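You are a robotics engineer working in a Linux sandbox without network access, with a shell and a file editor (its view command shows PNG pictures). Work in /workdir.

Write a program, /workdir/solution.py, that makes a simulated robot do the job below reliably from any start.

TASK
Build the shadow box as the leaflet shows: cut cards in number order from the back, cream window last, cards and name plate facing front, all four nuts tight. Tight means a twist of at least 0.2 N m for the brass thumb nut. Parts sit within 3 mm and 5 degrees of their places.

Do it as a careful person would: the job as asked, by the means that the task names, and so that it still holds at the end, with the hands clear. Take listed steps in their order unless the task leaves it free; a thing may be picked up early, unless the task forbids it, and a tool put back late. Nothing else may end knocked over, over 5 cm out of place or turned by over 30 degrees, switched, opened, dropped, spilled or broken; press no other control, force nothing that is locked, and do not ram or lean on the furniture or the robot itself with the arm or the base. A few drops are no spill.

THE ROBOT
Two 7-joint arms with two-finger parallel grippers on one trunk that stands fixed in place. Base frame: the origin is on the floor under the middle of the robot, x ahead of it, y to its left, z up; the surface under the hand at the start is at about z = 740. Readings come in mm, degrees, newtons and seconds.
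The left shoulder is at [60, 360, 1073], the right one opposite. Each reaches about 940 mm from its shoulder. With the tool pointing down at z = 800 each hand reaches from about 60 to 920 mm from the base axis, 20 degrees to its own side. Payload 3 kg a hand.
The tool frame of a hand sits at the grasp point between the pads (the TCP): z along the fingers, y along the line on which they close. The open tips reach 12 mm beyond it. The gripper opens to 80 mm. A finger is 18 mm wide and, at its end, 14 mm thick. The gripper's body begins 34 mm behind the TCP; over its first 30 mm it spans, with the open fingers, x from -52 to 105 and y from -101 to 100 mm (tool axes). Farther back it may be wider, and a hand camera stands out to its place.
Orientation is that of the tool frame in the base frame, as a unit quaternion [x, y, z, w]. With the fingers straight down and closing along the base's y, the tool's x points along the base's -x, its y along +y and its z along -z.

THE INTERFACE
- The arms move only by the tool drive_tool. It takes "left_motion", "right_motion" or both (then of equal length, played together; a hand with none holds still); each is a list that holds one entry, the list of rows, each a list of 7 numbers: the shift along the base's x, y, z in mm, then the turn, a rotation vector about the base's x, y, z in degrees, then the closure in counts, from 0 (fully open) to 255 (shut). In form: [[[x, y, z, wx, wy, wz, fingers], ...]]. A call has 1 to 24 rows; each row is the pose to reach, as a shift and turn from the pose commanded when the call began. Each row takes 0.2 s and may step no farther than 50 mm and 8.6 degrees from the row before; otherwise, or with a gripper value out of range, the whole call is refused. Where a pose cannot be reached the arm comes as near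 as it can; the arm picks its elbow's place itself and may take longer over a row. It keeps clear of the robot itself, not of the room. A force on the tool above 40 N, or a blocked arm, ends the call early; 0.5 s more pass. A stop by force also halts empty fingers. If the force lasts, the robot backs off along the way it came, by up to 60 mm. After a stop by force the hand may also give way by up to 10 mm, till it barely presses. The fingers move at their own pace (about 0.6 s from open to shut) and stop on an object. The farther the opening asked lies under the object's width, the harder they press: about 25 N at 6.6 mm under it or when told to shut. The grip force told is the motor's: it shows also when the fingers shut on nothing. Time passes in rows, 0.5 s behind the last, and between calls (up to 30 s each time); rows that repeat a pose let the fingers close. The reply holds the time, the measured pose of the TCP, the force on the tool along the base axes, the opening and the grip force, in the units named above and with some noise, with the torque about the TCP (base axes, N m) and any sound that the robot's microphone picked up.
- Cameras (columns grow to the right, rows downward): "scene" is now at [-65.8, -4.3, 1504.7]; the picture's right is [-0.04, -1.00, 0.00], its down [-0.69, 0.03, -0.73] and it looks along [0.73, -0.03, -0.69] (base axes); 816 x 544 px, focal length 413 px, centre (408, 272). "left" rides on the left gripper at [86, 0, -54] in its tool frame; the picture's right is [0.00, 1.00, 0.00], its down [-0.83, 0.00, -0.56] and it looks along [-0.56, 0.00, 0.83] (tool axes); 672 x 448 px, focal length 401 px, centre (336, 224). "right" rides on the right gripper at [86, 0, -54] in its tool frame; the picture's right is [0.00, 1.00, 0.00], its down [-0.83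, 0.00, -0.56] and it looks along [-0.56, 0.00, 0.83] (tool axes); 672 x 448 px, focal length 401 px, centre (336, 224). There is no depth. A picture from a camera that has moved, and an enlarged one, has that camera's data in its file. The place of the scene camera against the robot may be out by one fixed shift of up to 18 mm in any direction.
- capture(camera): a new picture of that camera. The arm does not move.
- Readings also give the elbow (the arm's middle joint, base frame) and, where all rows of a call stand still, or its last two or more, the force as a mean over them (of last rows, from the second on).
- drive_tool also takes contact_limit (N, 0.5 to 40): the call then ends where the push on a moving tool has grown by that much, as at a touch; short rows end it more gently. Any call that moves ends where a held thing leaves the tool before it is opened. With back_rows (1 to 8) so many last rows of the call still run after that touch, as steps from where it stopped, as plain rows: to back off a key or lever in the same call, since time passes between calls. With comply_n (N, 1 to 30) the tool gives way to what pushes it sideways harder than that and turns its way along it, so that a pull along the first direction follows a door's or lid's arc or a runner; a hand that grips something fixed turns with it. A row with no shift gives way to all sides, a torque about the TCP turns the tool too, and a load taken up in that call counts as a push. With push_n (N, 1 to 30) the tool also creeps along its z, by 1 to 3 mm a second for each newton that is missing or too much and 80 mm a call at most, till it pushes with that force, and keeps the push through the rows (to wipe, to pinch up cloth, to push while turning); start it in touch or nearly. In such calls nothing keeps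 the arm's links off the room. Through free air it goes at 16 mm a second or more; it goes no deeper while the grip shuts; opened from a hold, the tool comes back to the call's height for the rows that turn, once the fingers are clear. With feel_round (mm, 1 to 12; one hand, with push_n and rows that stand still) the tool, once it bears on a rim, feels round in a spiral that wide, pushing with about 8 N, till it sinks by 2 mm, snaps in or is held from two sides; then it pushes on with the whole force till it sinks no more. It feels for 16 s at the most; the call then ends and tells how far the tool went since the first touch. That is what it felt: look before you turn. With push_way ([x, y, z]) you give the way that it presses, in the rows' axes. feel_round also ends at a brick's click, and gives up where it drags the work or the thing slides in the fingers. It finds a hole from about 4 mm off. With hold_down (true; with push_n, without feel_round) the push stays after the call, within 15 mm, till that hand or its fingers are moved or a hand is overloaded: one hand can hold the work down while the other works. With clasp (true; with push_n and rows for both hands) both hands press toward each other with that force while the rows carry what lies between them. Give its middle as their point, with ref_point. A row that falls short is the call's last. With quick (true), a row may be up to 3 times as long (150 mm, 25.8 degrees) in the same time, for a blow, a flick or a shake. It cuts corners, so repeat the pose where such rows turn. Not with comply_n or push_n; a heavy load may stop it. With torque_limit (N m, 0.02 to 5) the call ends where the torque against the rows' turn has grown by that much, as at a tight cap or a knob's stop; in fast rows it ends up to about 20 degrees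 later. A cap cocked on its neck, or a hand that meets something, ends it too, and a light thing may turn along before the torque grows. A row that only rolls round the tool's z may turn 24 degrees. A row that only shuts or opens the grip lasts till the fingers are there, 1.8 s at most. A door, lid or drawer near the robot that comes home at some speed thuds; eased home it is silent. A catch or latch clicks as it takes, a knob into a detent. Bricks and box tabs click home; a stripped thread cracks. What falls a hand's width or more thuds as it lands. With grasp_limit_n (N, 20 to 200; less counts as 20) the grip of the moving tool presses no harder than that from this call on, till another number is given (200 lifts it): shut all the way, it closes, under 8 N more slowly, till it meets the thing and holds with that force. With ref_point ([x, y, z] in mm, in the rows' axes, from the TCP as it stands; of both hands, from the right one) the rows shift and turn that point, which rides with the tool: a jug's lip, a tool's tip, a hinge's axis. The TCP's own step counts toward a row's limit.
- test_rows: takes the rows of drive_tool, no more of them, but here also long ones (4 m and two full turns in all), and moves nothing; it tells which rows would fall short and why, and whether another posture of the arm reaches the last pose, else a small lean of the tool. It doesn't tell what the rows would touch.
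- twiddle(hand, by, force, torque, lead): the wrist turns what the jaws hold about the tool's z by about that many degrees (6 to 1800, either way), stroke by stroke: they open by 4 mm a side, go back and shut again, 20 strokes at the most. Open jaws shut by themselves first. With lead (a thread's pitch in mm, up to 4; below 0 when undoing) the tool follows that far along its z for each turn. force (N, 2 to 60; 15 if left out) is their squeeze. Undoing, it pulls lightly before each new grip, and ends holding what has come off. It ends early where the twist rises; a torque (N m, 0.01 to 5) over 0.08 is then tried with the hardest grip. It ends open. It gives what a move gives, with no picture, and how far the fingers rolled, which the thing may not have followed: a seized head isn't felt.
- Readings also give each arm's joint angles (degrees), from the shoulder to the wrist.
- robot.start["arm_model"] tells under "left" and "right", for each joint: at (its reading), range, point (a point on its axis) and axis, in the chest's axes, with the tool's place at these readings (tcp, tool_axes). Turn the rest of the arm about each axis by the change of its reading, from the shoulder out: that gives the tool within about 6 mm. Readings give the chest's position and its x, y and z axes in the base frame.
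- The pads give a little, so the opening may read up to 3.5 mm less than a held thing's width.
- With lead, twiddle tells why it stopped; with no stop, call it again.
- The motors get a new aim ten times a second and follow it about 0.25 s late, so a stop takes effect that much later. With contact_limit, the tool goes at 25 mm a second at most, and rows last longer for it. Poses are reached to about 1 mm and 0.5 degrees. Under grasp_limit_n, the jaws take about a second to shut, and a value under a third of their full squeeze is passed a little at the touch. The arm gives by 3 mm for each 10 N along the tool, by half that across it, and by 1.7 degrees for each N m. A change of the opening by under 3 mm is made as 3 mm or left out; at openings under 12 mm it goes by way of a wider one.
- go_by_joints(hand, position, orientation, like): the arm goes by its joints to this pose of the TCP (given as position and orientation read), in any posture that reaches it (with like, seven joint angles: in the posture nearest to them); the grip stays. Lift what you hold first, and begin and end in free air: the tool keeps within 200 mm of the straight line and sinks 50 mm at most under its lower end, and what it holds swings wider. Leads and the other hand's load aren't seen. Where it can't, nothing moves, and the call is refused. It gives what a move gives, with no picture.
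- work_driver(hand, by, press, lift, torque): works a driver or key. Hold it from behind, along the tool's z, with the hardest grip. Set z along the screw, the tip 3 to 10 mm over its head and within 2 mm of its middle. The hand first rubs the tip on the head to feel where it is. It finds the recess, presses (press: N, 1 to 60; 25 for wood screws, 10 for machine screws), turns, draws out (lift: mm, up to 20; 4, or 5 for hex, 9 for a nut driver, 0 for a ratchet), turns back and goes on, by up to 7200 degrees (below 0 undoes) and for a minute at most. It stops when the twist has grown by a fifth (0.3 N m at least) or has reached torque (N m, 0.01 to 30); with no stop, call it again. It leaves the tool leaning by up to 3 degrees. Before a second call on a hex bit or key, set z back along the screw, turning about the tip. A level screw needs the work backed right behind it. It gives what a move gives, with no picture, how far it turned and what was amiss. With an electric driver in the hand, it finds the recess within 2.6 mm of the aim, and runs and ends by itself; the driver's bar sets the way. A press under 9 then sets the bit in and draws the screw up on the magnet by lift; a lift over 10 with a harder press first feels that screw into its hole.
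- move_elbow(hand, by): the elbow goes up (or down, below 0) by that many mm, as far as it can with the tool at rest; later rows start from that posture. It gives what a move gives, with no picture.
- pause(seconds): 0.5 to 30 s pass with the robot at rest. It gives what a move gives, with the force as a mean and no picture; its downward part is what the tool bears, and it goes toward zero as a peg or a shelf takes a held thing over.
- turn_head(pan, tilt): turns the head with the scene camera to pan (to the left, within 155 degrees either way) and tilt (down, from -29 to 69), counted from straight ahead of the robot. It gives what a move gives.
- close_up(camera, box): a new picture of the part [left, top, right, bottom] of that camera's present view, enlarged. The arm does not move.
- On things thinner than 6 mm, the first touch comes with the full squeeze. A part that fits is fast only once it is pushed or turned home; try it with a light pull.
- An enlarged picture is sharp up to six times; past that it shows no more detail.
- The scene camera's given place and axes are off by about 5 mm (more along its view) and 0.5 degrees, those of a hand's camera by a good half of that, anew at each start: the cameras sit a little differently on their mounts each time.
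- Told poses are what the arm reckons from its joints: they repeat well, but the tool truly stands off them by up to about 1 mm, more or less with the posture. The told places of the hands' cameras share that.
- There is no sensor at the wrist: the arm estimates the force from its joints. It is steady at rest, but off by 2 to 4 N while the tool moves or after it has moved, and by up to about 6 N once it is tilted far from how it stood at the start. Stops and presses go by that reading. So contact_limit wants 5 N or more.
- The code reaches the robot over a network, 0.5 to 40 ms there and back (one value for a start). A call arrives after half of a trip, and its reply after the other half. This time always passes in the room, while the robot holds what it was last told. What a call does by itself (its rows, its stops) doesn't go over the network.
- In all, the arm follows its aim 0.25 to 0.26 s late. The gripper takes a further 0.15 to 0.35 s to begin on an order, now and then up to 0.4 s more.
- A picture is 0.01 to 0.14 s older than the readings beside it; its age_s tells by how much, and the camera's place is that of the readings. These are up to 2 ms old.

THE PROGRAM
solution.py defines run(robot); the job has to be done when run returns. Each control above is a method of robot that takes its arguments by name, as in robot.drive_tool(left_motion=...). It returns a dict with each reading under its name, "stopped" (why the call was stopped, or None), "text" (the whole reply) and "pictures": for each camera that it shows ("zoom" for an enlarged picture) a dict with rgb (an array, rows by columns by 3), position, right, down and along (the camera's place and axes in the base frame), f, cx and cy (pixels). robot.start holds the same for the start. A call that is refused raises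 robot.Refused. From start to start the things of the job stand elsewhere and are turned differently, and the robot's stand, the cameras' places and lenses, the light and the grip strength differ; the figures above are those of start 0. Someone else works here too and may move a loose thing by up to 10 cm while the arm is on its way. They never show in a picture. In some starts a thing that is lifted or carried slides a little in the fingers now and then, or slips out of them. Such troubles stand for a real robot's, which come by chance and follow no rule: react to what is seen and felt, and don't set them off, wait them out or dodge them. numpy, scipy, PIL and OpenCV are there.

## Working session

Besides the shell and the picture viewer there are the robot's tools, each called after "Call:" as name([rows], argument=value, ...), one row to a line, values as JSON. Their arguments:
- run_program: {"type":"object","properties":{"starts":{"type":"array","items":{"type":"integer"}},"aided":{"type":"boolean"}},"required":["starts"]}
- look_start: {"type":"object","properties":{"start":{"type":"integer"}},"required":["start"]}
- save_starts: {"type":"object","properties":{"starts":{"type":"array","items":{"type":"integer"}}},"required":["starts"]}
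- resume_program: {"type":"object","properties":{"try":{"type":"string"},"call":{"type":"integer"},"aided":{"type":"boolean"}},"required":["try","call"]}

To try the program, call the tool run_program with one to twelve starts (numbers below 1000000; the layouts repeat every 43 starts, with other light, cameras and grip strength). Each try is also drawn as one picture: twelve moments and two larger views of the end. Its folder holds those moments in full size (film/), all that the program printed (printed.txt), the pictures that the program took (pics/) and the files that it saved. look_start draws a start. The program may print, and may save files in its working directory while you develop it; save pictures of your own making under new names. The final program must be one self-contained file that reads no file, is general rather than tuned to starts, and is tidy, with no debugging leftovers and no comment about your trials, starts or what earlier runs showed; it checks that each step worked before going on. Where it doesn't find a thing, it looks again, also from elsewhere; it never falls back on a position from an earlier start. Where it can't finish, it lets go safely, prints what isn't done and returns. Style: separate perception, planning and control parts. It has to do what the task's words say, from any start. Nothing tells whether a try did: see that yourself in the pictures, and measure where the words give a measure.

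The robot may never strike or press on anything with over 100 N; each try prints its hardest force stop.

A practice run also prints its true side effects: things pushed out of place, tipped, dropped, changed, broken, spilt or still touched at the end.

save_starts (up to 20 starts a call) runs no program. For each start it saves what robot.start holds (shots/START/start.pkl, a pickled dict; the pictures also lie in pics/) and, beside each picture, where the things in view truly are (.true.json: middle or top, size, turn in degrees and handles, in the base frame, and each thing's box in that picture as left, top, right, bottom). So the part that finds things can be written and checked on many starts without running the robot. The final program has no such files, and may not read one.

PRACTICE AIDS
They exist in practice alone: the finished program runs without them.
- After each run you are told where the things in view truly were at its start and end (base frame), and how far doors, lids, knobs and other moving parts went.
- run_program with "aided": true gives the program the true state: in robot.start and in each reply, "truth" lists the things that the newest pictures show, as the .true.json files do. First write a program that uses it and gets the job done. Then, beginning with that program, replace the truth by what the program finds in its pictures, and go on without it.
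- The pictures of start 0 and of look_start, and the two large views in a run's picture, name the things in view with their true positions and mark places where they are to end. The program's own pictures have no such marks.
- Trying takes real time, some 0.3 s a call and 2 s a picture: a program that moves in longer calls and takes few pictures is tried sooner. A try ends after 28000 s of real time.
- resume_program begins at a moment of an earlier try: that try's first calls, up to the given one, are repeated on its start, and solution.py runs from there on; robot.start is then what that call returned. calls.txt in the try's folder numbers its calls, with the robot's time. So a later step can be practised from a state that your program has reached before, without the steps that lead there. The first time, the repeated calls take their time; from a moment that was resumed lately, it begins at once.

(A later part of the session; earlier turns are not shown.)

```bash
cd /workdir; cat lib1.py; cat dims.py; cat mont.py; cat tab.py; cat geo.py
```

```text
from lib0 import *
import time
class M(H):
    def rows(s,h,p,R,n):
        p0,R0=s.pose(h); rv=Rot.from_matrix(R@R0.T).as_rotvec(degrees=True)
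        return [[*map(float,(p-p0)*(k+1)/n),*map(float,rv*(k+1)/n),s.g[h]] for k in range(n)]
    def mv(s,tg,step=45,astep=8,hold=1,**kw):
        tg={h:(s.pose(h)[0] if p is None else np.array(p,float),s.pose(h)[1] if R is None else R) for h,(p,R) in tg.items()}
        n=1
        for h,(p,R) in tg.items():
            p0,R0=s.pose(h)
            n=max(n,int(np.ceil(np.linalg.norm(p-p0)/step)),int(np.ceil(np.degrees(Rot.from_matrix(R@R0.T).magnitude())/astep)))
        while n>0:
            m=min(n,24-hold)
            a={h+'_motion':[(lambda r:r+[r[-1]]*hold)(s.rows(h,p,R,n)[:m])] for h,(p,R) in tg.items()}
            s.last=s.r.drive_tool(**a,**kw); n-=m
            if s.last['stopped']: print('STOP',s.last['stopped']); break
        for h,(p,R) in tg.items():
            p0,R0=s.pose(h)
            print(f"t={s.last['time']:.1f}",h,p.round(1),'err',(p0-p).round(1),Rot.from_matrix(R0@R.T).as_rotvec(degrees=True).round(2),'F',s.last[h+'_ft_force'],'w',s.last[h+'_gripper_width'],s.last[h+'_gripper_force'])
        return s.last
    def grip(s,**w):
        for h,x in w.items(): s.g[h]=int(round(255*(1-x/80)))
        s.last=s.r.drive_tool(**{h+'_motion':[[[0,0,0,0,0,0,s.g[h]]]*2] for h in w})
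        print(f"t={s.last['time']:.1f}",'grip',[(s.last[h+'_gripper_width'],s.last[h+'_gripper_force'],s.last[h+'_ft_force']) for h in w])
    def truth(s,name):
        r=s.r.capture(camera='scene')
        for t in r['truth']:
            if name in t['name']: print('  truth',t['name'],t['centre'],t['yaw'],t['tilt'])
        return [t for t in r['truth'] if name in t['name']]
def rods(c,yaw):
    return [np.array([c[0],c[1],889])+Rz(yaw)@[sx*87,6+sy*62,0] for sx,sy in [(-1,-1),(1,-1),(1,1),(-1,1)]]
def brief(r): return '\n'.join(l for l in r['text'].split('\n') if not any(k in l for k in ('orientation','_ft_','moment','gripper','chest','head pan','mean force')))
def _cap(s,cam,name=None):
    r=s.r.capture(camera=cam); pic=dict(r['pictures'][cam]); s.last=r if 'left_position' in r else s.last
    pic['cam']=cam; pic['read']={k:v for k,v in s.last.items() if k not in('pictures','text','truth')}
    if name: s.save(name,pic)
    return pic
def _zoom(s,cam,box,name=None):
    r=s.r.close_up(camera=cam,box=[int(b) for b in box]); pic=dict(r['pictures']['zoom']); s.last=r if 'left_position' in r else s.last
    pic['cam']=cam; pic['read']={k:v for k,v in s.last.items() if k not in('pictures','text','truth')}
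    if name: s.save(name,pic)
    return pic
M.cap=_cap; M.zoom=_zoom
def szoom(h,P,k,name):
    u,v=proj(h.r.start['pictures']['scene'],P); w,hh=408/k,272/k
    return h.zoom('scene',[u-w,v-hh,u+w,v+hh],name)
import sys,json,glob
exec(''.join(open(f'/workdir/src/{n}.py').read() for n in ('00_head','10_geometry','30_fitting')))
from geo import load
class S(Shape):
    def __init__(s,*a): super().__init__(*a); s.tags=[]; s.names=[]
    def line(s,a,b,bulge=0.0):
        n=len(s.points); super().line(a,b,bulge); s.tags+=[len(s.names)]*(len(s.points)-n); s.names.append(f'{tuple(map(float,a))}->{tuple(map(float,b))} {bulge or ""}'); return s
    def ring(s,x,y,z,r,count=16):
        super().ring(x,y,z,r,count); s.tags+=[len(s.names)]*count; s.names.append(('ring',x,y,z,r)); return s
def base():
    s=S(4).slab((-95,81),(-103,103),(2,22)).rectangle((-86,-80),(-37,37),22)
    for x,y in itertools.product((-62,62),(-87,87)): s.post(x,y,(26,146),3).ring(x,y,149,2,8)
    return s
def side():
    s=S(3).path((-59,-15,112),(-75,-15,112),(-75,9,112),(75,9,112),(75,-15,112),(59,-15,112)).solid((-75,75),(-9,9),(0,112)).solid((-75,75),(-15,0),(0,104))
    for x,y in itertools.product((-75,75),(-15,9)): s.line((x,y,0),(x,y,112))
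    for x in (-62,62): s.ring(x,0,112,3.5)
    for k in range(11):
        x=-55+11*k; s.path((x-4,-15,112),(x-4,-9,112),(x+4,-9,112),(x+4,-15,112))
    return s
def rack():
    s=S(5).slab((-133,133),(-146,94),(0,28))
    return s
def tray():
    s=S(5).slab((-179,86),(-153,110),(0,18))
    for y in (-50,50): s.rectangle((-71,71),(y-5,y+5),30)
    s.rectangle((-160,-146),(-41,41),26)
    return s
def nut(): return S().ring(0,0,10,11.7,24).ring(0,0,10,3,12)
def plate():
    s=S(4).rectangle((-75,75),(-96,96),4).ring(0,0,28,9,24)
    for x,y in itertools.product((-62,62),(-87,87)): s.ring(x,y,4,4,12)
    return s
def name(): return S(2).slab((-1.5,1.5),(-35,35),(0,22))
def card(t):
    s=S(3).solid((-.75,.75),(-77,77),(0,100)).path((-.75,-77,20),(-.75,-77,100),(-.75,77,100),(-.75,77,20)).path((-.75,t-11,101),(-.75,t-11,109)).path((-.75,t+11,101),(-.75,t+11,109)).line((-.75,t-8,111),(-.75,t+8,111))
    return s
def draw(view,bodies,out,k=1.5):
    im=cv2.resize(view.image.astype(np.uint8)[:,:,::-1].copy(),None,fx=k,fy=k,interpolation=cv2.INTER_CUBIC)
    for b in bodies:
        o=Outline(view,b,bodies).search(1.0)
        for p,m in zip(o.pixels,o.matched()):
            cv2.circle(im,tuple((((p+.5)*k-.5)*16).astype(int)),12,(0,255,0) if m else (0,0,255),-1,cv2.LINE_AA,4)
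    if out: cv2.imwrite(out,im)
    return im
def fingers(pic):
    return []
def build(run,names,bx,by,byaw,x0,y0):
    mounts={c:Body(None,np.eye(4),(4,4,4,.4,.4,.4)) for c in ('left','right')}; mounts['scene']=Body(None,np.eye(4),(15,15,15,.6,.6,.6))
    views=[]
    for n,c in names:
        v=View(load(f'runs/{run}/{n}'),mounts[c],(.4,.4,.4,.05,.05,.05) if c!='scene' else (.01,)*6,[]); v.name=n; v.cam=c; views.append(v)
    fl=(1.5,1.5,.1,.02,.02,.6)
    B=dict(base=Body(base(),twist(bx,by,740,yaw=byaw+90)@twist(7),fl),rack=Body(rack(),twist(x0+118,y0,740),(.4,.4,.1,.02,.02,.1)),tray=Body(tray(),twist(x0+164,y0-525,740),(.4,.4,.1,.02,.02,.1)),
       sideL=Body(side(),twist(x0+116,y0-115+3,752),(.5,.5,.2,.1,.1,.2)),sideR=Body(side(),twist(x0+116,y0-656-3,758,yaw=180),(.5,.5,.2,.1,.1,.2)),
       plate=Body(plate(),twist(x0+164,y0-525,770),(.5,.5,.2,.05,.05,.2)),name=Body(name(),twist(x0+11,y0-525,758),(.5,.5,.3,.1,1,.3)))
    for i in range(4): B[f'nut{i}']=Body(nut(),twist(x0+61,y0-525-71+i*46,760),(1.5,1.5,1.5,.1,.1,.01))
    for i,t in enumerate((0,0,-22,-22,-44,-44,None,44,44,22,22)):
        if t is not None: B['card'+'LR0123'[i%6]+'L'*(i//6)]=Body(card(t),twist(x0+23.6*i,y0,752),(.3,.7,.15,.05,2,.3))
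    return views,mounts,B
def report(runs,which):
    acc={}
    for views,mounts,B in runs:
        for key,b in B.items():
            kind=key.rstrip('LR0123')
            if kind not in which: continue
            for v in views:
                o=Outline(v,b,list(B.values()))
                if not len(o.points): continue
                o.search(REACH); m,J,_=o.linearise()
                d=norm(o.points[:,None]-b.shape.points[None],axis=2)+1e3*0
                exact=np.abs(d-np.abs(b.shape.bulges)[None]); idx=exact.argmin(1)
                for i in np.nonzero(o.found)[0]:
                    nm=b.shape.names[b.shape.tags[idx[i]]]
                    rad=0
                    if isinstance(nm,tuple): rad=J[i,:2]@unit(o.points[i,:2]-nm[1:3])
                    acc.setdefault((kind,str(nm)),[]).append([*J[i,:3],rad,-m[i]])
    for (kind,nm),r in acc.items():
        r=np.array(r); w=np.ones(len(r))
        for _ in range(15):
            x=np.linalg.solve(r[:,:4].T@(r[:,:4]*w[:,None])+np.eye(4)*.5,r[:,:4].T@(w*r[:,4])); e=r[:,:4]@x-r[:,4]; w=1/(1+(e/.5)**2)
        if len(r)>60: print(kind,nm.replace('.0','').replace(' ',''),len(r),'off',x.round(2)+0,'med',np.median(np.abs(e)).round(2))
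REACH=1.5
def all_runs():
    cal=[(f'{h}_cal{i}',h) for h in ('left','right') for i in range(5)]+[(n,'scene') for n in ('sc_rack','sc_base','sc_tray')]
    old=[(n,'right') for n in 'sideR sideR_z0 sideR_z1 sideR_z2 sideR_z3 tray tray_z0 tray_z1 tray2 tray2_z0 tray2_z1 tray2_z2 base base_z0 base_z1 base2 base2_z0 base2_z1'.split()]+[(n,'left') for n in 'rack rack_z0 rack2 rack2_z0'.split()]
    runs=[build('009_start18',cal+[('side_hover','left')],747,12,-162,699,287),build('009_start6',cal+[('side_hover','left')],677,-104,-89,549,187),build('005_start6',old,677,-104,-89,549,187)]
    for views,mounts,B in runs:
        main=[B[k] for k in ('base','sideL','sideR','rack','tray')]
        for b in main: b.keep=b.slack; b.slack=np.full(6,.05)
        sc=[v for v in views if v.cam=='scene']
        fit(views,main,also=list(mounts.values()),reaches=(20,14,10,7,5,4,3,2))
        for b in main: b.slack=b.keep
        print(np.round(fit(views,list(B.values()),also=list(mounts.values())+[v.sway for v in views],reaches=(4,3,2,1.5,1,.7,.5)),2))
        for c,m in mounts.items(): print(c,untwist(m.pose).round(2))
        print(' '.join(f'{c}{untwist(inv(m.expected)@m.pose).round(1)[[0,1,2,5]]+0}' for c,m in B.items()))
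    return runs
if __name__=='__main__':
    runs=all_runs()
    report(runs,sys.argv[1:])
    from mont import mont
    views,_,B=runs[0]
    mont([draw(v,list(B.values()),None,1) for v in views if v.name in('left_cal0','right_cal0','right_cal2','sc_rack','sc_base','sc_tray')],2)
import sys,cv2,numpy as np
def mont(files,cols,out='/tmp/a.png',scale=1.0):
    ims=[cv2.imread(f) if isinstance(f,str) else f for f in files]
    if scale!=1: ims=[cv2.resize(i,None,fx=scale,fy=scale,interpolation=cv2.INTER_AREA) for i in ims]
    H=max(i.shape[0] for i in ims);W=max(i.shape[1] for i in ims)
    rows=(len(ims)+cols-1)//cols
    o=np.zeros((rows*H,cols*W,3),np.uint8)
    for k,i in enumerate(ims): o[k//cols*H:k//cols*H+i.shape[0],k%cols*W:k%cols*W+i.shape[1]]=i
    cv2.imwrite(out,o)
if __name__=='__main__':
    mont(sys.argv[4:],int(sys.argv[2]),sys.argv[1],float(sys.argv[3]))
import json,glob,pickle,os
for s in range(43):
    if not os.path.exists(f'shots/{s}'): continue
    T={}
    for c in ['scene','left','right']:
        for t in json.load(open(f'shots/{s}/pics/000_{c}.true.json'))['things']:
            T[(t['name'],tuple(t['centre']))]=t
    st=pickle.load(open(f'shots/{s}/start.pkl','rb'))
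    out=[]
    cards=[]
    for (n,c),t in T.items():
        if 'card' in n: cards.append((c[0],c[1],n.split()[0],t['yaw']))
        else: out.append(f"{n.split()[-1][:5]}{[int(x) for x in c]}@{t['yaw']:.0f}")
    cards.sort()
    print(s,' '.join(out))
    print('     ',cards[0][:2],cards[-1][:2],' '.join(f"{c[2]}{'' if c[3]==-90 else c[3]}" for c in cards), st['head pan, tilt'])
import numpy as np, json, cv2
def load(n):
    n=n[:-4] if n.endswith('.png') else n
    p={k:(np.array(v) if isinstance(v,list) else v) for k,v in json.load(open(n+'.json')).items()}
    p['rgb']=cv2.imread(n+'.png')[:,:,::-1].copy(); return p
def ray(p,u,v): 
    d=p['along']+(u-p['cx'])/p['f']*p['right']+(v-p['cy'])/p['f']*p['down']; return d/np.linalg.norm(d)
def onz(p,u,v,z,ax=2):
    d=ray(p,u,v); return (p['position']+d*(z-p['position'][ax])/d[ax]).round(2)
def tri(*obs):
    A=np.zeros((3,3));b=np.zeros(3)
    for p,u,v in obs:
        d=ray(p,u,v);M=np.eye(3)-np.outer(d,d);A+=M;b+=M@p['position']
    return np.linalg.solve(A,b).round(2)
```

View /workdir/start0/pics/000_scene.png

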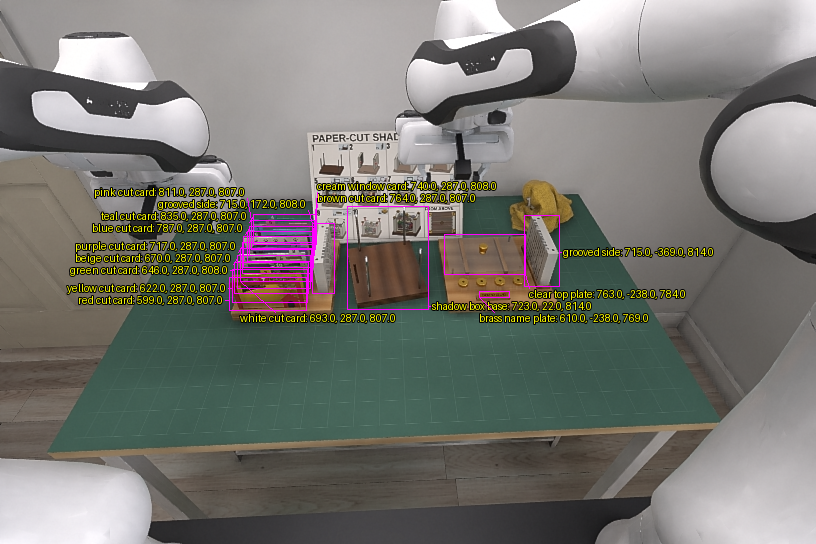

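```bash
cd /workdir; ls runs/009_start18 runs/005_start6; python3 tab.py | head -90 | cut -c1-200; cat solution.py; cat lib0.py
```

```text
runs/005_start6:
base.json
base.png
base2.json
base2.png
base2_z0.json
base2_z0.png
base2_z1.json
base2_z1.png
base_z0.json
base_z0.png
base_z1.json
base_z1.png
calls.txt
film
film.png
pics
printed.txt
rack.json
rack.png
rack2.json
rack2.png
rack2_z0.json
rack2_z0.png
rack_z0.json
rack_z0.png
sideR.json
sideR.png
sideR_z0.json
sideR_z0.png
sideR_z1.json
sideR_z1.png
sideR_z2.json
sideR_z2.png
sideR_z3.json
sideR_z3.png
solution.py
tray.json
tray.png
tray2.json
tray2.png
tray2_z0.json
tray2_z0.png
tray2_z1.json
tray2_z1.png
tray2_z2.json
tray2_z2.png
tray_z0.json
tray_z0.png
tray_z1.json
tray_z1.png

runs/009_start18:
calls.txt
film
film.png
held0.json
held0.png
held1.json
held1.png
left_cal0.json
left_cal0.png
left_cal1.json
left_cal1.png
left_cal2.json
left_cal2.png
left_cal3.json
left_cal3.png
left_cal4.json
left_cal4.png
pics
pocket.json
pocket.png
pocket2.json
pocket2.png
printed.txt
right_cal0.json
right_cal0.png
right_cal1.json
right_cal1.png
right_cal2.json
right_cal2.png
right_cal3.json
right_cal3.png
right_cal4.json
right_cal4.png
sc_all.json
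sc_all.png
sc_base.json
sc_base.png
sc_pocket.json
sc_pocket.png
sc_rack.json
sc_rack.png
sc_side.json
sc_side.png
sc_tray.json
sc_tray.png
side_hover.json
side_hover.png
solution.py
0 base[723, 22, 814]@-170 side[715, 172, 808]@90 side[715, -369, 814]@-90 plate[763, -238, 784]@-90 plate[610, -238, 769]@-90
      (599.0, 287.0) (835.0, 287.0) red yellow green beige white purple cream brown blue pink teal [-2.5, 43.3]
1 base[654, -135, 814]@-98 side[665, 22, 808]@90 side[665, -519, 814]@-90 plate[713, -388, 784]@-90 plate[560, -388, 769]@-90
      (549.0, 137.0) (785.0, 137.0) red yellow green beige white purple cream brown blue pink teal [-10.9, 44.1]
2 base[719, 9, 814]@-92 side[715, 172, 808]@90 side[714, -374, 814]@-89 plate[759, -242, 784]@-89 plate[606, -245, 769]@-89
      (599.0, 287.0) (835.0, 287.0) red yellow green beige white purple cream brown blue pink teal [1.3, 42.0]
3 base[760, -83, 814]@-89 side[765, 72, 808]@90 side[765, -469, 814]@-90 plate[813, -338, 784]@-90 plate[660, -338, 769]@-90
      (649.0, 187.0) (885.0, 187.0) red yellow green beige white purple cream brown blue pink teal [-5.6, 41.2]
4 base[611, -90, 814]@6 side[665, 72, 808]@90 side[665, -469, 814]@-90 plate[713, -338, 784]@-90 plate[560, -338, 769]@-90
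      (549.0, 187.0) (785.0, 187.0) red yellow green beige white purple cream brown blue pink teal [-3.8, 44.3]
5 base[738, -18, 814]@5 side[765, 122, 808]@90 side[765, -419, 814]@-90 plate[813, -288, 784]@-90 plate[660, -288, 769]@-90
      (649.0, 237.0) (885.0, 237.0) red yellow green beige white purple cream brown blue pink teal [-0.5, 41.7]
6 base[677, -104, 814]@-89 side[665, 72, 808]@90 side[665, -469, 814]@-90 plate[713, -338, 784]@-90 plate[560, -338, 769]@-90
      (549.0, 187.0) (785.0, 187.0) red yellow green beige white purple cream brown blue pink teal [-5.5, 44.4]
7 base[665, -193, 814]@-85 side[665, -28, 808]@90 side[665, -569, 814]@-90 plate[713, -438, 784]@-90 plate[560, -438, 769]@-90
      (549.0, 87.0) (785.0, 87.0) red yellow green beige white purple cream brown blue pink teal [-17.3, 46.5]
8 base[727, -148, 814]@-84 side[715, 22, 808]@90 side[715, -519, 814]@-90 plate[763, -388, 784]@-90 plate[610, -388, 769]@-90
      (599.0, 137.0) (835.0, 137.0) red yellow green beige white purple cream brown blue pink teal [-12.5, 43.8]
9 base[732, -112, 814]@2 side[715, 22, 808]@90 side[711, -515, 814]@-90 plate[759, -384, 784]@-90 plate[606, -384, 769]@-90
      (599.0, 137.0) (835.0, 137.0) red yellow green beige white purple cream brown blue pink teal [-7.3, 34.3]
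10 base[713, -42, 814]@84 side[765, 122, 808]@90 side[765, -419, 814]@-90 plate[813, -288, 784]@-90 plate[660, -288, 769]@-90
      (649.0, 237.0) (885.0, 237.0) red yellow green beige white purple cream brown blue pink teal [-3.5, 41.9]
11 base[763, -103, 814]@-88 side[765, 72, 808]@90 side[762, -474, 814]@-91 plate[811, -343, 784]@-91 plate[658, -342, 769]@-91
      (649.0, 187.0) (885.0, 187.0) red yellow green beige white purple cream brown blue pink teal [-6.4, 43.2]
12 base[704, -109, 814]@-176 side[715, 72, 808]@90 side[715, -469, 814]@-90 plate[763, -338, 784]@-90 plate[610, -338, 769]@-90
      (599.0, 187.0) (835.0, 187.0) red yellow green beige white purple cream brown blue pink teal [-15.7, 34.5]
13 base[640, -81, 814]@-13 side[665, 72, 808]@90 side[665, -469, 814]@-90 plate[713, -338, 784]@-90 plate[560, -338, 769]@-90
      (549.0, 187.0) (785.0, 187.0) red yellow green beige white purple cream brown blue pink teal [-7.2, 44.0]
14 base[664, -85, 814]@-7 side[715, 72, 808]@90 side[714, -465, 814]@-89 plate[759, -333, 784]@-89 plate[606, -336, 769]@-89
      (599.0, 187.0) (835.0, 187.0) red yellow green beige white purple cream brown blue pink teal [-8.1, 44.1]
15 base[639, -88, 814]@84 side[715, 72, 808]@90 side[715, -469, 814]@-90 plate[763, -338, 784]@-90 plate[610, -338, 769]@-90
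      (599.0, 187.0) (835.0, 187.0) red yellow green beige white purple cream brown blue pink teal [-4.6, 44.1]
16 base[669, -84, 814]@-81 side[665, 72, 808]@90 side[665, -469, 814]@-90 plate[713, -338, 784]@-90 plate[560, -338, 769]@-90
      (549.0, 187.0) (785.0, 187.0) red yellow green beige white purple cream brown blue pink teal [-5.1, 43.9]
17 base[761, -135, 814]@-81 side[765, 22, 808]@90 side[765, -519, 814]@-90 plate[813, -388, 784]@-90 plate[660, -388, 769]@-90
      (649.0, 137.0) (885.0, 137.0) red yellow green beige white purple cream brown blue pink teal [-8.0, 42.7]
18 base[747, 12, 814]@-162 side[815, 172, 808]@90 side[815, -369, 814]@-90 plate[863, -238, 784]@-90 plate[710, -238, 769]@-90
      (699.0, 287.0) (935.0, 287.0) red yellow green beige white purple cream brown blue pink teal [2.8, 43.0]
19 base[707, 5, 814]@-97 side[715, 172, 808]@90 side[715, -369, 814]@-90 plate[763, -238, 784]@-90 plate[610, -238, 769]@-90
      (599.0, 287.0) (835.0, 287.0) red yellow green beige white purple cream brown blue pink teal [1.0, 42.5]
20 base[699, -138, 814]@-98 side[715, 22, 808]@90 side[715, -519, 814]@-90 plate[763, -388, 784]@-90 plate[610, -388, 769]@-90
      (599.0, 137.0) (835.0, 137.0) red yellow green beige white purple cream brown blue pink teal [-6.0, 42.5]
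21 base[597, 3, 814]@80 side[665, 172, 808]@90 side[665, -369, 814]@-90 plate[713, -238, 784]@-90 plate[560, -238, 769]@-90
      (549.0, 287.0) (785.0, 287.0) red yellow green beige white purple cream brown blue pink teal [-3.0, 45.9]
22 base[777, 13, 814]@-92 side[765, 172, 808]@90 side[765, -369, 814]@-90 plate[813, -238, 784]@-90 plate[660, -238, 769]@-90
      (649.0, 287.0) (885.0, 287.0) red yellow green beige white purple cream brown blue pink teal [2.0, 40.8]
23 base[661, -135, 814]@16 side[665, 22, 808]@90 side[665, -519, 814]@-90 plate[713, -388, 784]@-90 plate[560, -388, 769]@-90
      (549.0, 137.0) (785.0, 137.0) red yellow green beige white purple cream brown blue pink teal [-9.5, 44.3]
24 base[652, -35, 814]@88 side[715, 122, 808]@90 side[715, -419, 814]@-90 plate[763, -288, 784]@-90 plate[610, -288, 769]@-90
      (599.0, 237.0) (835.0, 237.0) red yellow green beige white purple cream brown blue pink teal [-4.2, 44.3]
25 base[612, -184, 814]@164 side[665, -28, 808]@90 side[665, -569, 814]@-90 plate[713, -438, 784]@-90 plate[560, -438, 769]@-90
      (549.0, 87.0) (785.0, 87.0) red yellow green beige white purple cream brown blue pink teal [-15.2, 45.9]
26 base[664, -204, 814]@-171 side[665, -28, 808]@90 side[665, -569, 814]@-90 plate[713, -438, 784]@-90 plate[560, -438, 769]@-90
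      (549.0, 87.0) (785.0, 87.0) red yellow green beige white purple cream brown blue pink teal [-27.6, 33.9]
27 base[627, -109, 814]@0 side[665, 72, 808]@90 side[665, -469, 814]@-90 plate[713, -338, 784]@-90 plate[560, -338, 769]@-90
      (549.0, 187.0) (785.0, 187.0) red yellow green beige white purple cream brown blue pink teal [-4.1, 44.7]
28 base[693, -142, 814]@-100 side[765, 22, 808]@90 side[765, -519, 814]@-90 plate[813, -388, 784]@-90 plate[660, -388, 769]@-90
      (649.0, 137.0) (885.0, 137.0) red yellow green beige white purple cream brown blue pink teal [-19.5, 38.8]
29 base[673, -30, 814]@-12 side[715, 122, 808]@90 side[715, -419, 814]@-90 plate[763, -288, 784]@-90 plate[610, -288, 769]@-90
      (599.0, 237.0) (835.0, 237.0) red yellow green beige white purple cream brown blue pink teal [0.8, 44.1]
30 base[710, -61, 814]@8 side[715, 122, 808]@90 side[713, -446, 814]@-90 plate[762, -315, 784]@-90 plate[609, -315, 769]@-90
      (599.0, 237.0) (835.0, 237.0) red yellow green beige white purple cream brown blue pink teal [-3.1, 41.8]
31 base[757, -200, 814]@-92 side[765, -28, 808]@90 side[765, -569, 814]@-90 plate[813, -438, 784]@-90 plate[660, -438, 769]@-90
      (649.0, 87.0) (885.0, 87.0) red yellow green beige white purple cream brown blue pink teal [-8.2, 42.0]
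32 base[723, -24, 814]@-91 side[715, 122, 808]@90 side[715, -419, 814]@-90 plate[763, -288, 784]@-90 plate[610, -288, 769]@-90
      (599.0, 237.0) (835.0, 237.0) red yellow green beige white purple cream brown blue pink teal [-17.0, 35.9]
33 base[701, -139, 814]@95 side[765, 22, 808]@90 side[765, -519, 814]@-90 plate[813, -388, 784]@-90 plate[660, -388, 769]@-90
      (649.0, 137.0) (885.0, 137.0) red yellow green beige white purple cream brown blue pink teal [-9.8, 43.4]
34 base[670, -108, 814]@167 side[715, 72, 808]@90 side[715, -469, 814]@-90 plate[763, -338, 784]@-90 plate[610, -338, 769]@-90
      (599.0, 187.0) (835.0, 187.0) red yellow green beige white purple cream brown blue pink teal [-5.7, 43.9]
35 base[647, -138, 814]@-79 side[665, 22, 808]@90 side[665, -519, 814]@-90 plate[713, -388, 784]@-90 plate[560, -388, 769]@-90
      (549.0, 137.0) (785.0, 137.0) red yellow green beige white purple cream brown blue pink teal [-7.6, 43.5]
36 base[700, -37, 814]@-100 side[715, 122, 808]@90 side[715, -419, 814]@-90 plate[763, -288, 784]@-90 plate[610, -288, 769]@-90
      (599.0, 237.0) (835.0, 237.0) red yellow green beige white purple cream brown blue pink teal [-6.0, 42.8]
37 base[720, 21, 814]@-2 side[715, 172, 808]@90 side[715, -369, 814]@-90 plate[763, -238, 784]@-90 plate[610, -238, 769]@-90
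      (599.0, 287.0) (835.0, 287.0) red yellow green beige white purple cream brown blue pink teal [-6.8, 31.7]
38 base[713, -90, 814]@99 side[715, 72, 808]@90 side[715, -469, 814]@-90 plate[763, -338, 784]@-90 plate[610, -338, 769]@-90
      (599.0, 187.0) (835.0, 187.0) red yellow green beige white purple cream brown blue pink teal [-6.7, 41.8]
39 base[637, -152, 814]@-179 side[715, 22, 808]@90 side[715, -519, 814]@-90 plate[763, -388, 784]@-90 plate[610, -388, 769]@-90
      (599.0, 137.0) (835.0, 137.0) red yellow green beige white purple cream brown blue pink teal [-12.4, 44.8]
import sys,os
sys.path.insert(0,'/workdir')
from lib1 import *
def run(robot):
    h=M(robot)
    b=[t for t in robot.start['truth'] if 'base' in t['name']][0]
    x0,y0=[t for t in robot.start['truth'] if 'red' in t['name']][0]['centre'][:2]
    h.mv({'left':([450,480,1080],DOWN),'right':([450,-480,1080],DOWN)})
    print(robot.capture(camera='scene').keys())
    szoom(h,[x0+100,y0-270,780],2,'sc_all')
    szoom(h,[x0+100,y0-20,790],4,'sc_rack');szoom(h,b['centre'],4,'sc_base');szoom(h,[x0+100,y0-540,790],4,'sc_tray')
    for hand,P,sg in (('right',[min(x0+20,680),y0-430,1000],1),('left',[min(x0+20,680),y0-100,1020],-1)):
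        for i,a in enumerate((-70,0,80,160)):
            h.mv({hand:(P,Rz(sg*a)@DOWN)},hold=2); h.cap(hand,f'{hand}_cal{i}')
        h.mv({hand:(np.array(P)+[-130,0,0],DOWN)},hold=2); h.cap(hand,f'{hand}_cal4')
        h.mv({hand:([450,-sg*480,1080],DOWN)})
    r=rods(b['centre'],b['yaw']); r.sort(key=lambda p:p[0]); L,Rr=sorted(r[:2],key=lambda p:-p[1])
    RL,RR=Rx(-15)@Rz(-90)@DOWN,Rx(15)@Rz(90)@DOWN
    h.grip(left=40,right=40)
    h.mv({'left':(L+[0,0,60],RL),'right':(Rr+[0,0,60],RR)}); print(brief(h.last))
    h.mv({'left':(L+[0,0,-10],RL),'right':(Rr+[0,0,-10],RR)},step=20)
    h.grip(left=0,right=0)
    d=np.array([500-b['centre'][0],0,-10.])
    h.mv({'left':(L+d,RL),'right':(Rr+d,RR)},step=15); print(brief(h.last))
    h.grip(left=40,right=40)
    h.mv({k:(h.pose(k)[0]+[0,0,100],None) for k in ('left','right')})
    h.mv({'right':([450,-480,1080],DOWN)})
    s=np.array([x0+116,y0-115,864.])
    h.grip(left=44)
    h.mv({'left':(s+[0,0,80],DOWN)}); h.cap('left','side_hover')
    h.mv({'left':(s+[0,0,-8],DOWN)},step=20)
    h.grip(left=0); h.cap('left','held0')
    h.mv({'left':(s+[0,0,40],DOWN)},step=8,hold=4); h.cap('left','held1'); print(h.last['left_ft_force'])
    h.mv({'left':(s+[-30,0,140],DOWN)},step=20)
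    T=np.array([x0-170,y0+60,740+112-8.])
    h.mv({'left':(T+[0,0,150],DOWN)},step=30)
    print('steps')
    p=h.pose('left')[0]
    for dd in ([.3,0,0],[.3,0,0],[.3,0,0],[0,.3,0],[0,.3,0],[0,.3,0],[-.5,0,0],[0,-.5,0],[0,0,0],[0,0,0],[0,0,0],[0,0,-3],[0,0,-3],[0,0,-3]):
        h.last=robot.drive_tool(left_motion=[[[*dd,0,0,0,255]]*2]); print(dd,(h.pose('left')[0]-p).round(1))
    szoom(h,T+[0,0,90],5,'sc_side')
    h.mv({'left':(T+[0,0,10],DOWN)},step=30)
    h.mv({'left':(T+[0,0,-3],DOWN)},step=3,contact_limit=8)
    h.grip(left=44)
    h.mv({'left':(T+[0,0,120],DOWN)},step=30)
    p,R=view_pose(s+[0,0,-100],260,0,25); h.mv({'left':(p,R)}); h.cap('left','pocket'); zoom_at(h,'left',s+[0,0,-100],2,'pocket2')
    szoom(h,s+[0,0,-100],6,'sc_pocket')
import numpy as np, cv2, os, pickle, json
from scipy.spatial.transform import Rotation as Rot
DOWN=np.array([[-1.,0,0],[0,1,0],[0,0,-1]])
def Rz(a): return Rot.from_euler('z',a,degrees=True).as_matrix()
def Ry(a): return Rot.from_euler('y',a,degrees=True).as_matrix()
def Rx(a): return Rot.from_euler('x',a,degrees=True).as_matrix()
class H:
    def __init__(s,robot):
        s.r=robot; s.last=robot.start; s.g={'left':0,'right':0}
        s.cmd={h:s.pose(h) for h in ('left','right')}
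    def pose(s,h):
        return np.array(s.last[h+'_position'],float),Rot.from_quat(s.last[h+'_orientation']).as_matrix()
    def go(s,h,p=None,R=None,g=None,step=45,astep=8,hold=1,**kw):
        p0,R0=s.cmd[h]
        p=p0 if p is None else np.array(p,float); R=R0 if R is None else R
        if g is not None: s.g[h]=g
        rv=Rot.from_matrix(R@R0.T).as_rotvec(degrees=True)
        n=int(max(1,np.ceil(np.linalg.norm(p-p0)/step),np.ceil(np.linalg.norm(rv)/astep)))
        i=0
        while i<n:
            m=min(n-i,24-hold)
            rows=[[*map(float,(p-p0)*(k+1)/n),*map(float,rv*(k+1)/n),s.g[h]] for k in range(m)]
            rows+= [rows[-1]]*hold
            s.last=s.r.drive_tool(**{h+'_motion':[rows]},**kw)
            i+=m
            if s.last['stopped']:
                print('STOP',s.last['stopped']); s.cmd[h]=s.pose(h); return s.last
        s.cmd[h]=(p,R)
        e=s.pose(h)[0]-p
        if np.linalg.norm(e)>2: print('short',h,e.round(1),s.last['text'])
        return s.last
    def save(s,name,pic):
        cv2.imwrite(name+'.png',pic['rgb'][:,:,::-1]); 
        json.dump({k:(v.tolist() if hasattr(v,'tolist') else v) for k,v in pic.items() if k!='rgb'},open(name+'.json','w'))
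    def cap(s,cam,name=None):
        r=s.r.capture(camera=cam); pic=r['pictures'][cam]
        if name: s.save(name,pic)
        return pic
    def zoom(s,cam,box,name=None):
        r=s.r.close_up(camera=cam,box=[int(b) for b in box]); pic=r['pictures']['zoom']
        if name: s.save(name,pic)
        return pic
CAMP=np.array([86.,0,-54]); CAMA=np.array([-0.5624,0,0.8269])
def view_pose(target,dist,az=0,off=34.2):
    "camera looks at target from dist, heading az, 'off' degrees from the vertical"
    R=Rz(az)@Ry(34.2-off)@DOWN
    return np.array(target)-dist*(R@CAMA)-R@CAMP,R
def proj(pic,P):
    d=np.array(P,float)-pic['position']
    z=d@pic['along']
    return np.stack([pic['cx']+pic['f']*(d@pic['right'])/z,pic['cy']+pic['f']*(d@pic['down'])/z],-1)
def handcam(h,hand):
    p,R=h.pose(hand); p0,R0=np.array(h.r.start[hand+'_position']),Rot.from_quat(h.r.start[hand+'_orientation']).as_matrix()
    c=h.r.start['pictures'][hand]; M=R@R0.T
    return dict(position=p+M@(c['position']-p0),right=M@c['right'],down=M@c['down'],along=M@c['along'],f=c['f'],cx=c['cx'],cy=c['cy'])
def zoom_at(h,hand,P,k,name):
    u,v=proj(handcam(h,hand),P); w,hh=336/k,224/k
    u=np.clip(u,w,672-w); v=np.clip(v,hh,448-hh)
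    return h.zoom(hand,[u-w,v-hh,u+w,v+hh],name)
```

```bash
cd /workdir; python3 mont.py /tmp/a.png 2 1 runs/009_start18/sc_all.png runs/009_start18/sc_rack.png runs/009_start18/sc_base.png runs/009_start18/sc_tray.png
```

```text
(no output)
```

View /tmp/a.png

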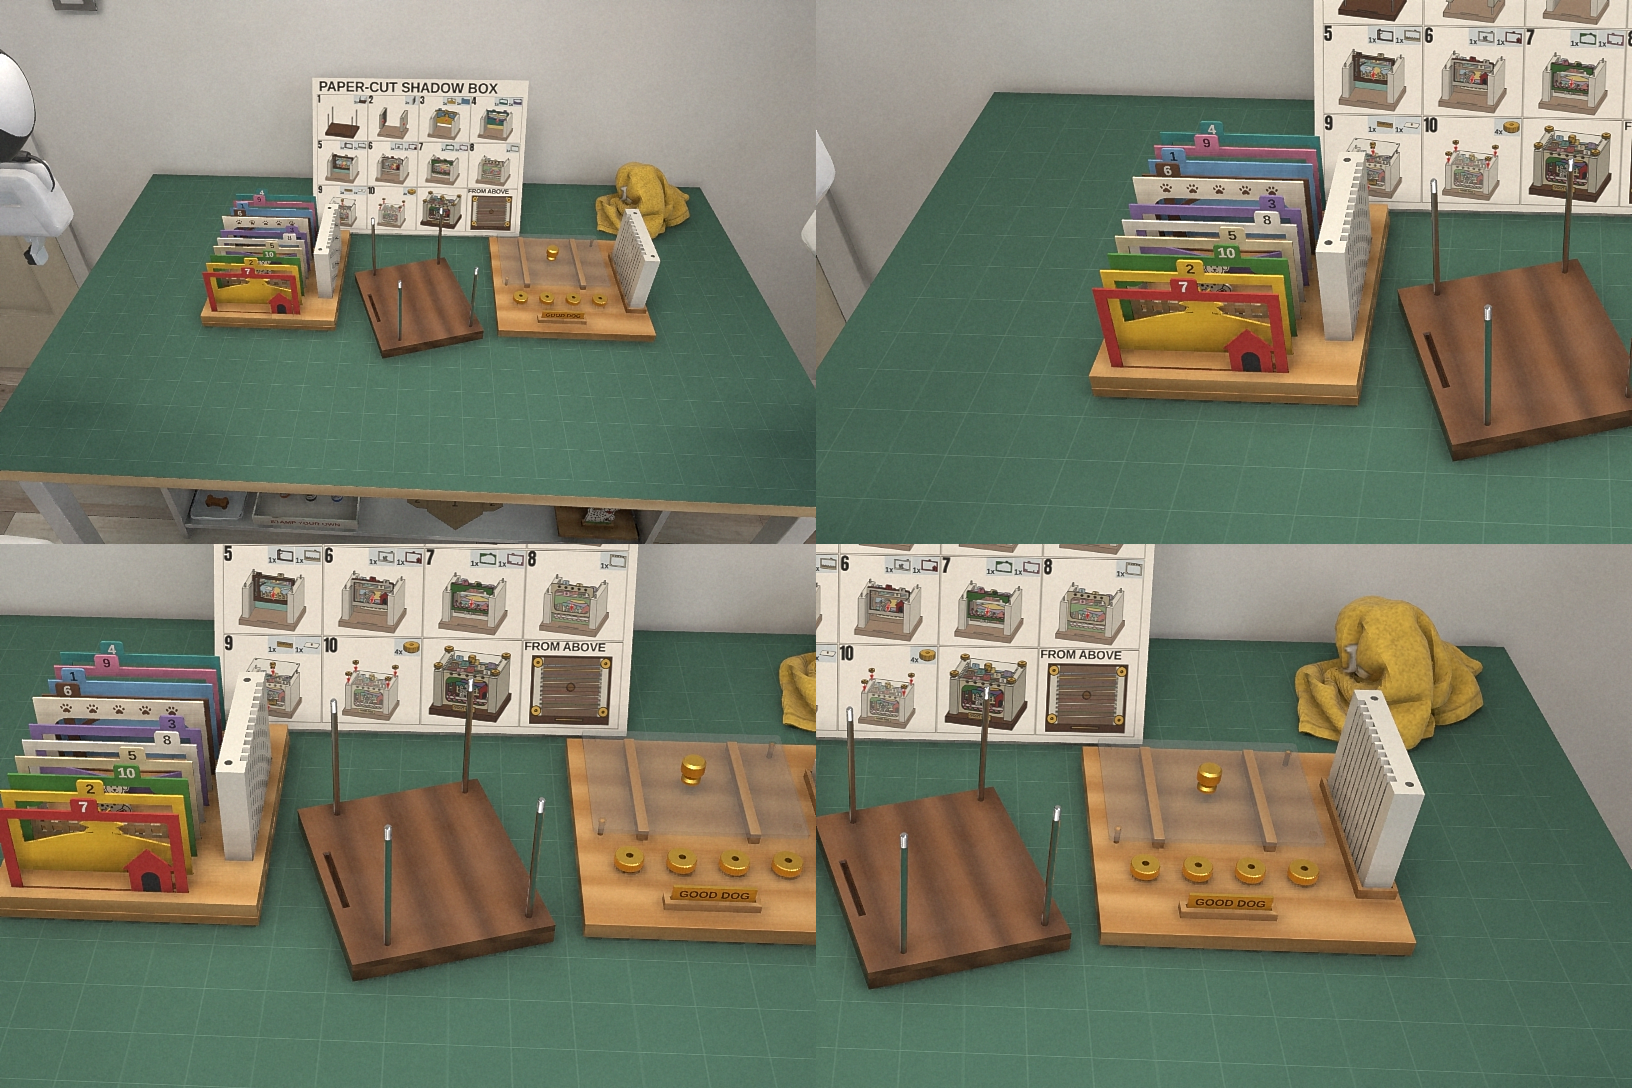

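```bash
cd /workdir; cat shots/0/pics/000_scene.true.json | head -c 2500; echo; cat runs/009_start18/printed.txt | tail -40; cat runs/009_start18/calls.txt | head -20
```

```text
{"time_s": 0.0, "things": [{"name": "shadow box base", "centre": [723.0, 22.0, 814.0], "size": [206.0, 176.0, 149.0], "yaw": -170.0, "tilt": 0, "foot_top_z": [740.0, 889.0], "box": [347, 206, 428, 309]}, {"name": "grooved side", "centre": [715.0, 172.0, 808.0], "size": [24.0, 150.0, 112.0], "yaw": 90.0, "tilt": 0, "foot_top_z": [752.0, 864.0], "box": [312, 223, 334, 293]}, {"name": "grooved side", "centre": [715.0, -369.0, 814.0], "size": [24.0, 150.0, 112.0], "yaw": -90.0, "tilt": 0, "foot_top_z": [758.0, 870.0], "box": [524, 215, 559, 286]}, {"name": "blue cut card", "centre": [787.0, 287.0, 807.0], "size": [154.0, 2.0, 111.0], "yaw": -90.0, "tilt": 2, "foot_top_z": [752.0, 863.0], "box": [249, 226, 314, 255]}, {"name": "yellow cut card", "centre": [622.0, 287.0, 807.0], "size": [154.0, 2.0, 111.0], "yaw": -90.0, "tilt": 2, "foot_top_z": [752.0, 863.0], "box": [232, 269, 307, 302]}, {"name": "purple cut card", "centre": [717.0, 287.0, 807.0], "size": [154.0, 2.0, 111.0], "yaw": -90.0, "tilt": 2, "foot_top_z": [752.0, 863.0], "box": [242, 242, 312, 273]}, {"name": "teal cut card", "centre": [835.0, 287.0, 807.0], "size": [154.0, 2.0, 111.0], "yaw": -90.0, "tilt": 2, "foot_top_z": [752.0, 863.0], "box": [253, 214, 316, 244]}, {"name": "beige cut card", "centre": [670.0, 287.0, 807.0], "size": [154.0, 2.0, 111.0], "yaw": -90.0, "tilt": 2, "foot_top_z": [752.0, 863.0], "box": [237, 255, 310, 288]}, {"name": "brown cut card", "centre": [764.0, 287.0, 807.0], "size": [154.0, 2.0, 111.0], "yaw": -90.0, "tilt": 2, "foot_top_z": [752.0, 863.0], "box": [247, 231, 313, 261]}, {"name": "red cut card", "centre":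 [599.0, 287.0, 807.0], "size": [154.0, 2.0, 111.0], "yaw": -90.0, "tilt": 2, "foot_top_z": [752.0, 863.0], "box": [229, 277, 306, 310]}, {"name": "white cut card", "centre": [693.0, 287.0, 807.0], "size": [154.0, 2.0, 111.0], "yaw": -90.0, "tilt": 2, "foot_top_z": [752.0, 863.0], "box": [240, 248, 311, 281]}, {"name": "pink cut card", "centre": [811.0, 287.0, 807.0], "size": [154.0, 2.0, 111.0], "yaw": -90.0, "tilt": 2, "foot_top_z": [752.0, 863.0], "box": [251, 220, 315, 249]}, {"name": "green cut card", "centre": [646.0, 287.0, 808.0], "size": [154.0, 2.0, 111.0], "yaw": -90.0, "tilt": 2, "foot_top_z": [752.0, 863.0], "box": [234, 262, 308, 293]}, {"name": "cream window card", "centre": [740.0, 287.0, 808.0], "size": [154.0, 2.0, 111.0], "yaw": -90.0, "tilt": 1, "foot_top_z": [752.0, 863.0], "box": [243, 236, 313, 267]}, {"name": "clear top plate", "centre"
left_position: [400.6, 38.1, 879.3]
left_joint angles: [-2.2, 7.0, 44.9, 149.4, 22.3, 16.5, -68.8]
left_elbow: [158.1, 304.9, 1380.0]
right_position: [437.0, -80.3, 879.0]
right_joint angles: [10.0, 6.0, 26.1, 147.6, 27.8, 20.5, -79.7]
right_elbow: [159.1, -306.3, 1380.2]
left joints allow a turn about the tool's z of: [200.0, -190.0]
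right joints allow a turn about the tool's z of: [200.0, -190.0]
t=54.9 grip [(39.8, 0.1, [-0.7, 0.5, 1.9]), (39.8, 0.0, [1.9, -0.7, -1.9])]
t=56.4 left [400.5  38.2 979.3] err [-1.   0.  -0.7] [0. 0. 0.] F [-0.5, 1.2, -0.3] w 39.8 0.0
t=56.4 right [438.1 -80.6 979.2] err [-0.4  0.3  0.1] [-0.08  0.26 -0.13] F [0.9, 0.1, -1.4] w 39.8 0.0
t=59.7 right [ 450. -480. 1080.] err [ 0.2 -0.3 -0.6] [-0.23  0.   -0.23] F [-0.2, 0.1, -0.5] w 39.8 0.1
t=61.5 grip [(43.8, 0.0, [0.1, 1.5, -0.6])]
t=64.8 left [815. 172. 944.] err [ 0.2 -0.1  0.1] [-0.34  0.23 -0.11] F [0.6, -0.5, 1.8] w 43.8 0.1
t=66.6 left [815. 172. 856.] err [0.  0.4 0.1] [ 0.23 -0.23 -0.23] F [-0.6, 1.3, 1.8] w 43.8 0.0
t=68.4 grip [(24.0, 26.2, [-0.8, 1.3, 1.8])]
t=71.0 left [815. 172. 904.] err [ 0.4  0.4 -0.8] [-0.34  0.11  0.23] F [-0.1, 1.0, -1.5] w 24.0 26.2
[-0.1, 1.0, -1.5]
t=73.0 left [ 785.  172. 1004.] err [-0.5 -0.2  0.7] [0.23 0.   0.34] F [-1.4, -0.3, 0.5] w 24.0 25.4
t=76.0 left [529. 347. 994.] err [ 0.3 -0.2 -0.4] [ 0.11  0.23 -0.23] F [1.0, 0.0, -0.9] w 24.0 26.1
steps
[0.3, 0, 0] [-0.1  0.1  0.3]
[0.3, 0, 0] [-0.1  0.1  0.3]
[0.3, 0, 0] [ 0.5  0.  -0.2]
[0, 0.3, 0] [ 0.9 -0.1 -0.1]
[0, 0.3, 0] [0.7 1.1 0.3]
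[0, 0.3, 0] [0.7 1.  0.2]
[-0.5, 0, 0] [0.7 1.  0.3]
[0, -0.5, 0] [0.7 1.  0.2]
[0, 0, 0] [0.7 1.  0.2]
[0, 0, 0] [0.7 1.  0.2]
[0, 0, 0] [0.7 1.  0.2]
[0, 0, -3] [ 0.5 -0.2 -2.7]
[0, 0, -3] [ 0.7  0.  -5.9]
[0, 0, -3] [ 0.6  0.  -8.7]
t=91.1 left [529. 347. 854.] err [ 0.   0.1 -0.7] [ 0.11 -0.11 -0.23] F [-1.1, 0.1, -1.1] w 24.0 25.5
t=92.8 left [529. 347. 841.] err [0.2 0.7 3.1] [ 0.   -0.23 -0.23] F [-0.9, 1.6, 4.9] w 24.0 26.1
t=94.4 grip [(44.0, 0.1, [-1.1, 1.1, 1.0])]
t=95.9 left [529. 347. 964.] err [-0.6 -0.4 -2.5] [-0.34 -0.11  0.34] F [-0.8, 0.1, 1.1] w 44.0 0.0
t=98.3 left [781.3 172.  932.6] err [ 0.5 -0.3  0.3] [-0.21  0.2   0.25] F [-1.4, 1.8, 2.3] w 44.0 0.1
1 2.6 s drive_tool
2 2.6 s capture
3 2.6 s close_up
4 2.7 s close_up
5 2.8 s close_up
6 2.8 s close_up
7 5.8 s drive_tool
8 5.9 s capture
9 8.6 s drive_tool
10 8.7 s capture
11 11.8 s drive_tool
12 11.8 s capture
13 15.0 s drive_tool
14 15.1 s capture
15 20.0 s drive_tool
16 20.1 s capture
17 22.6 s drive_tool
18 25.4 s drive_tool
19 25.4 s capture
20 28.2 s drive_tool
```

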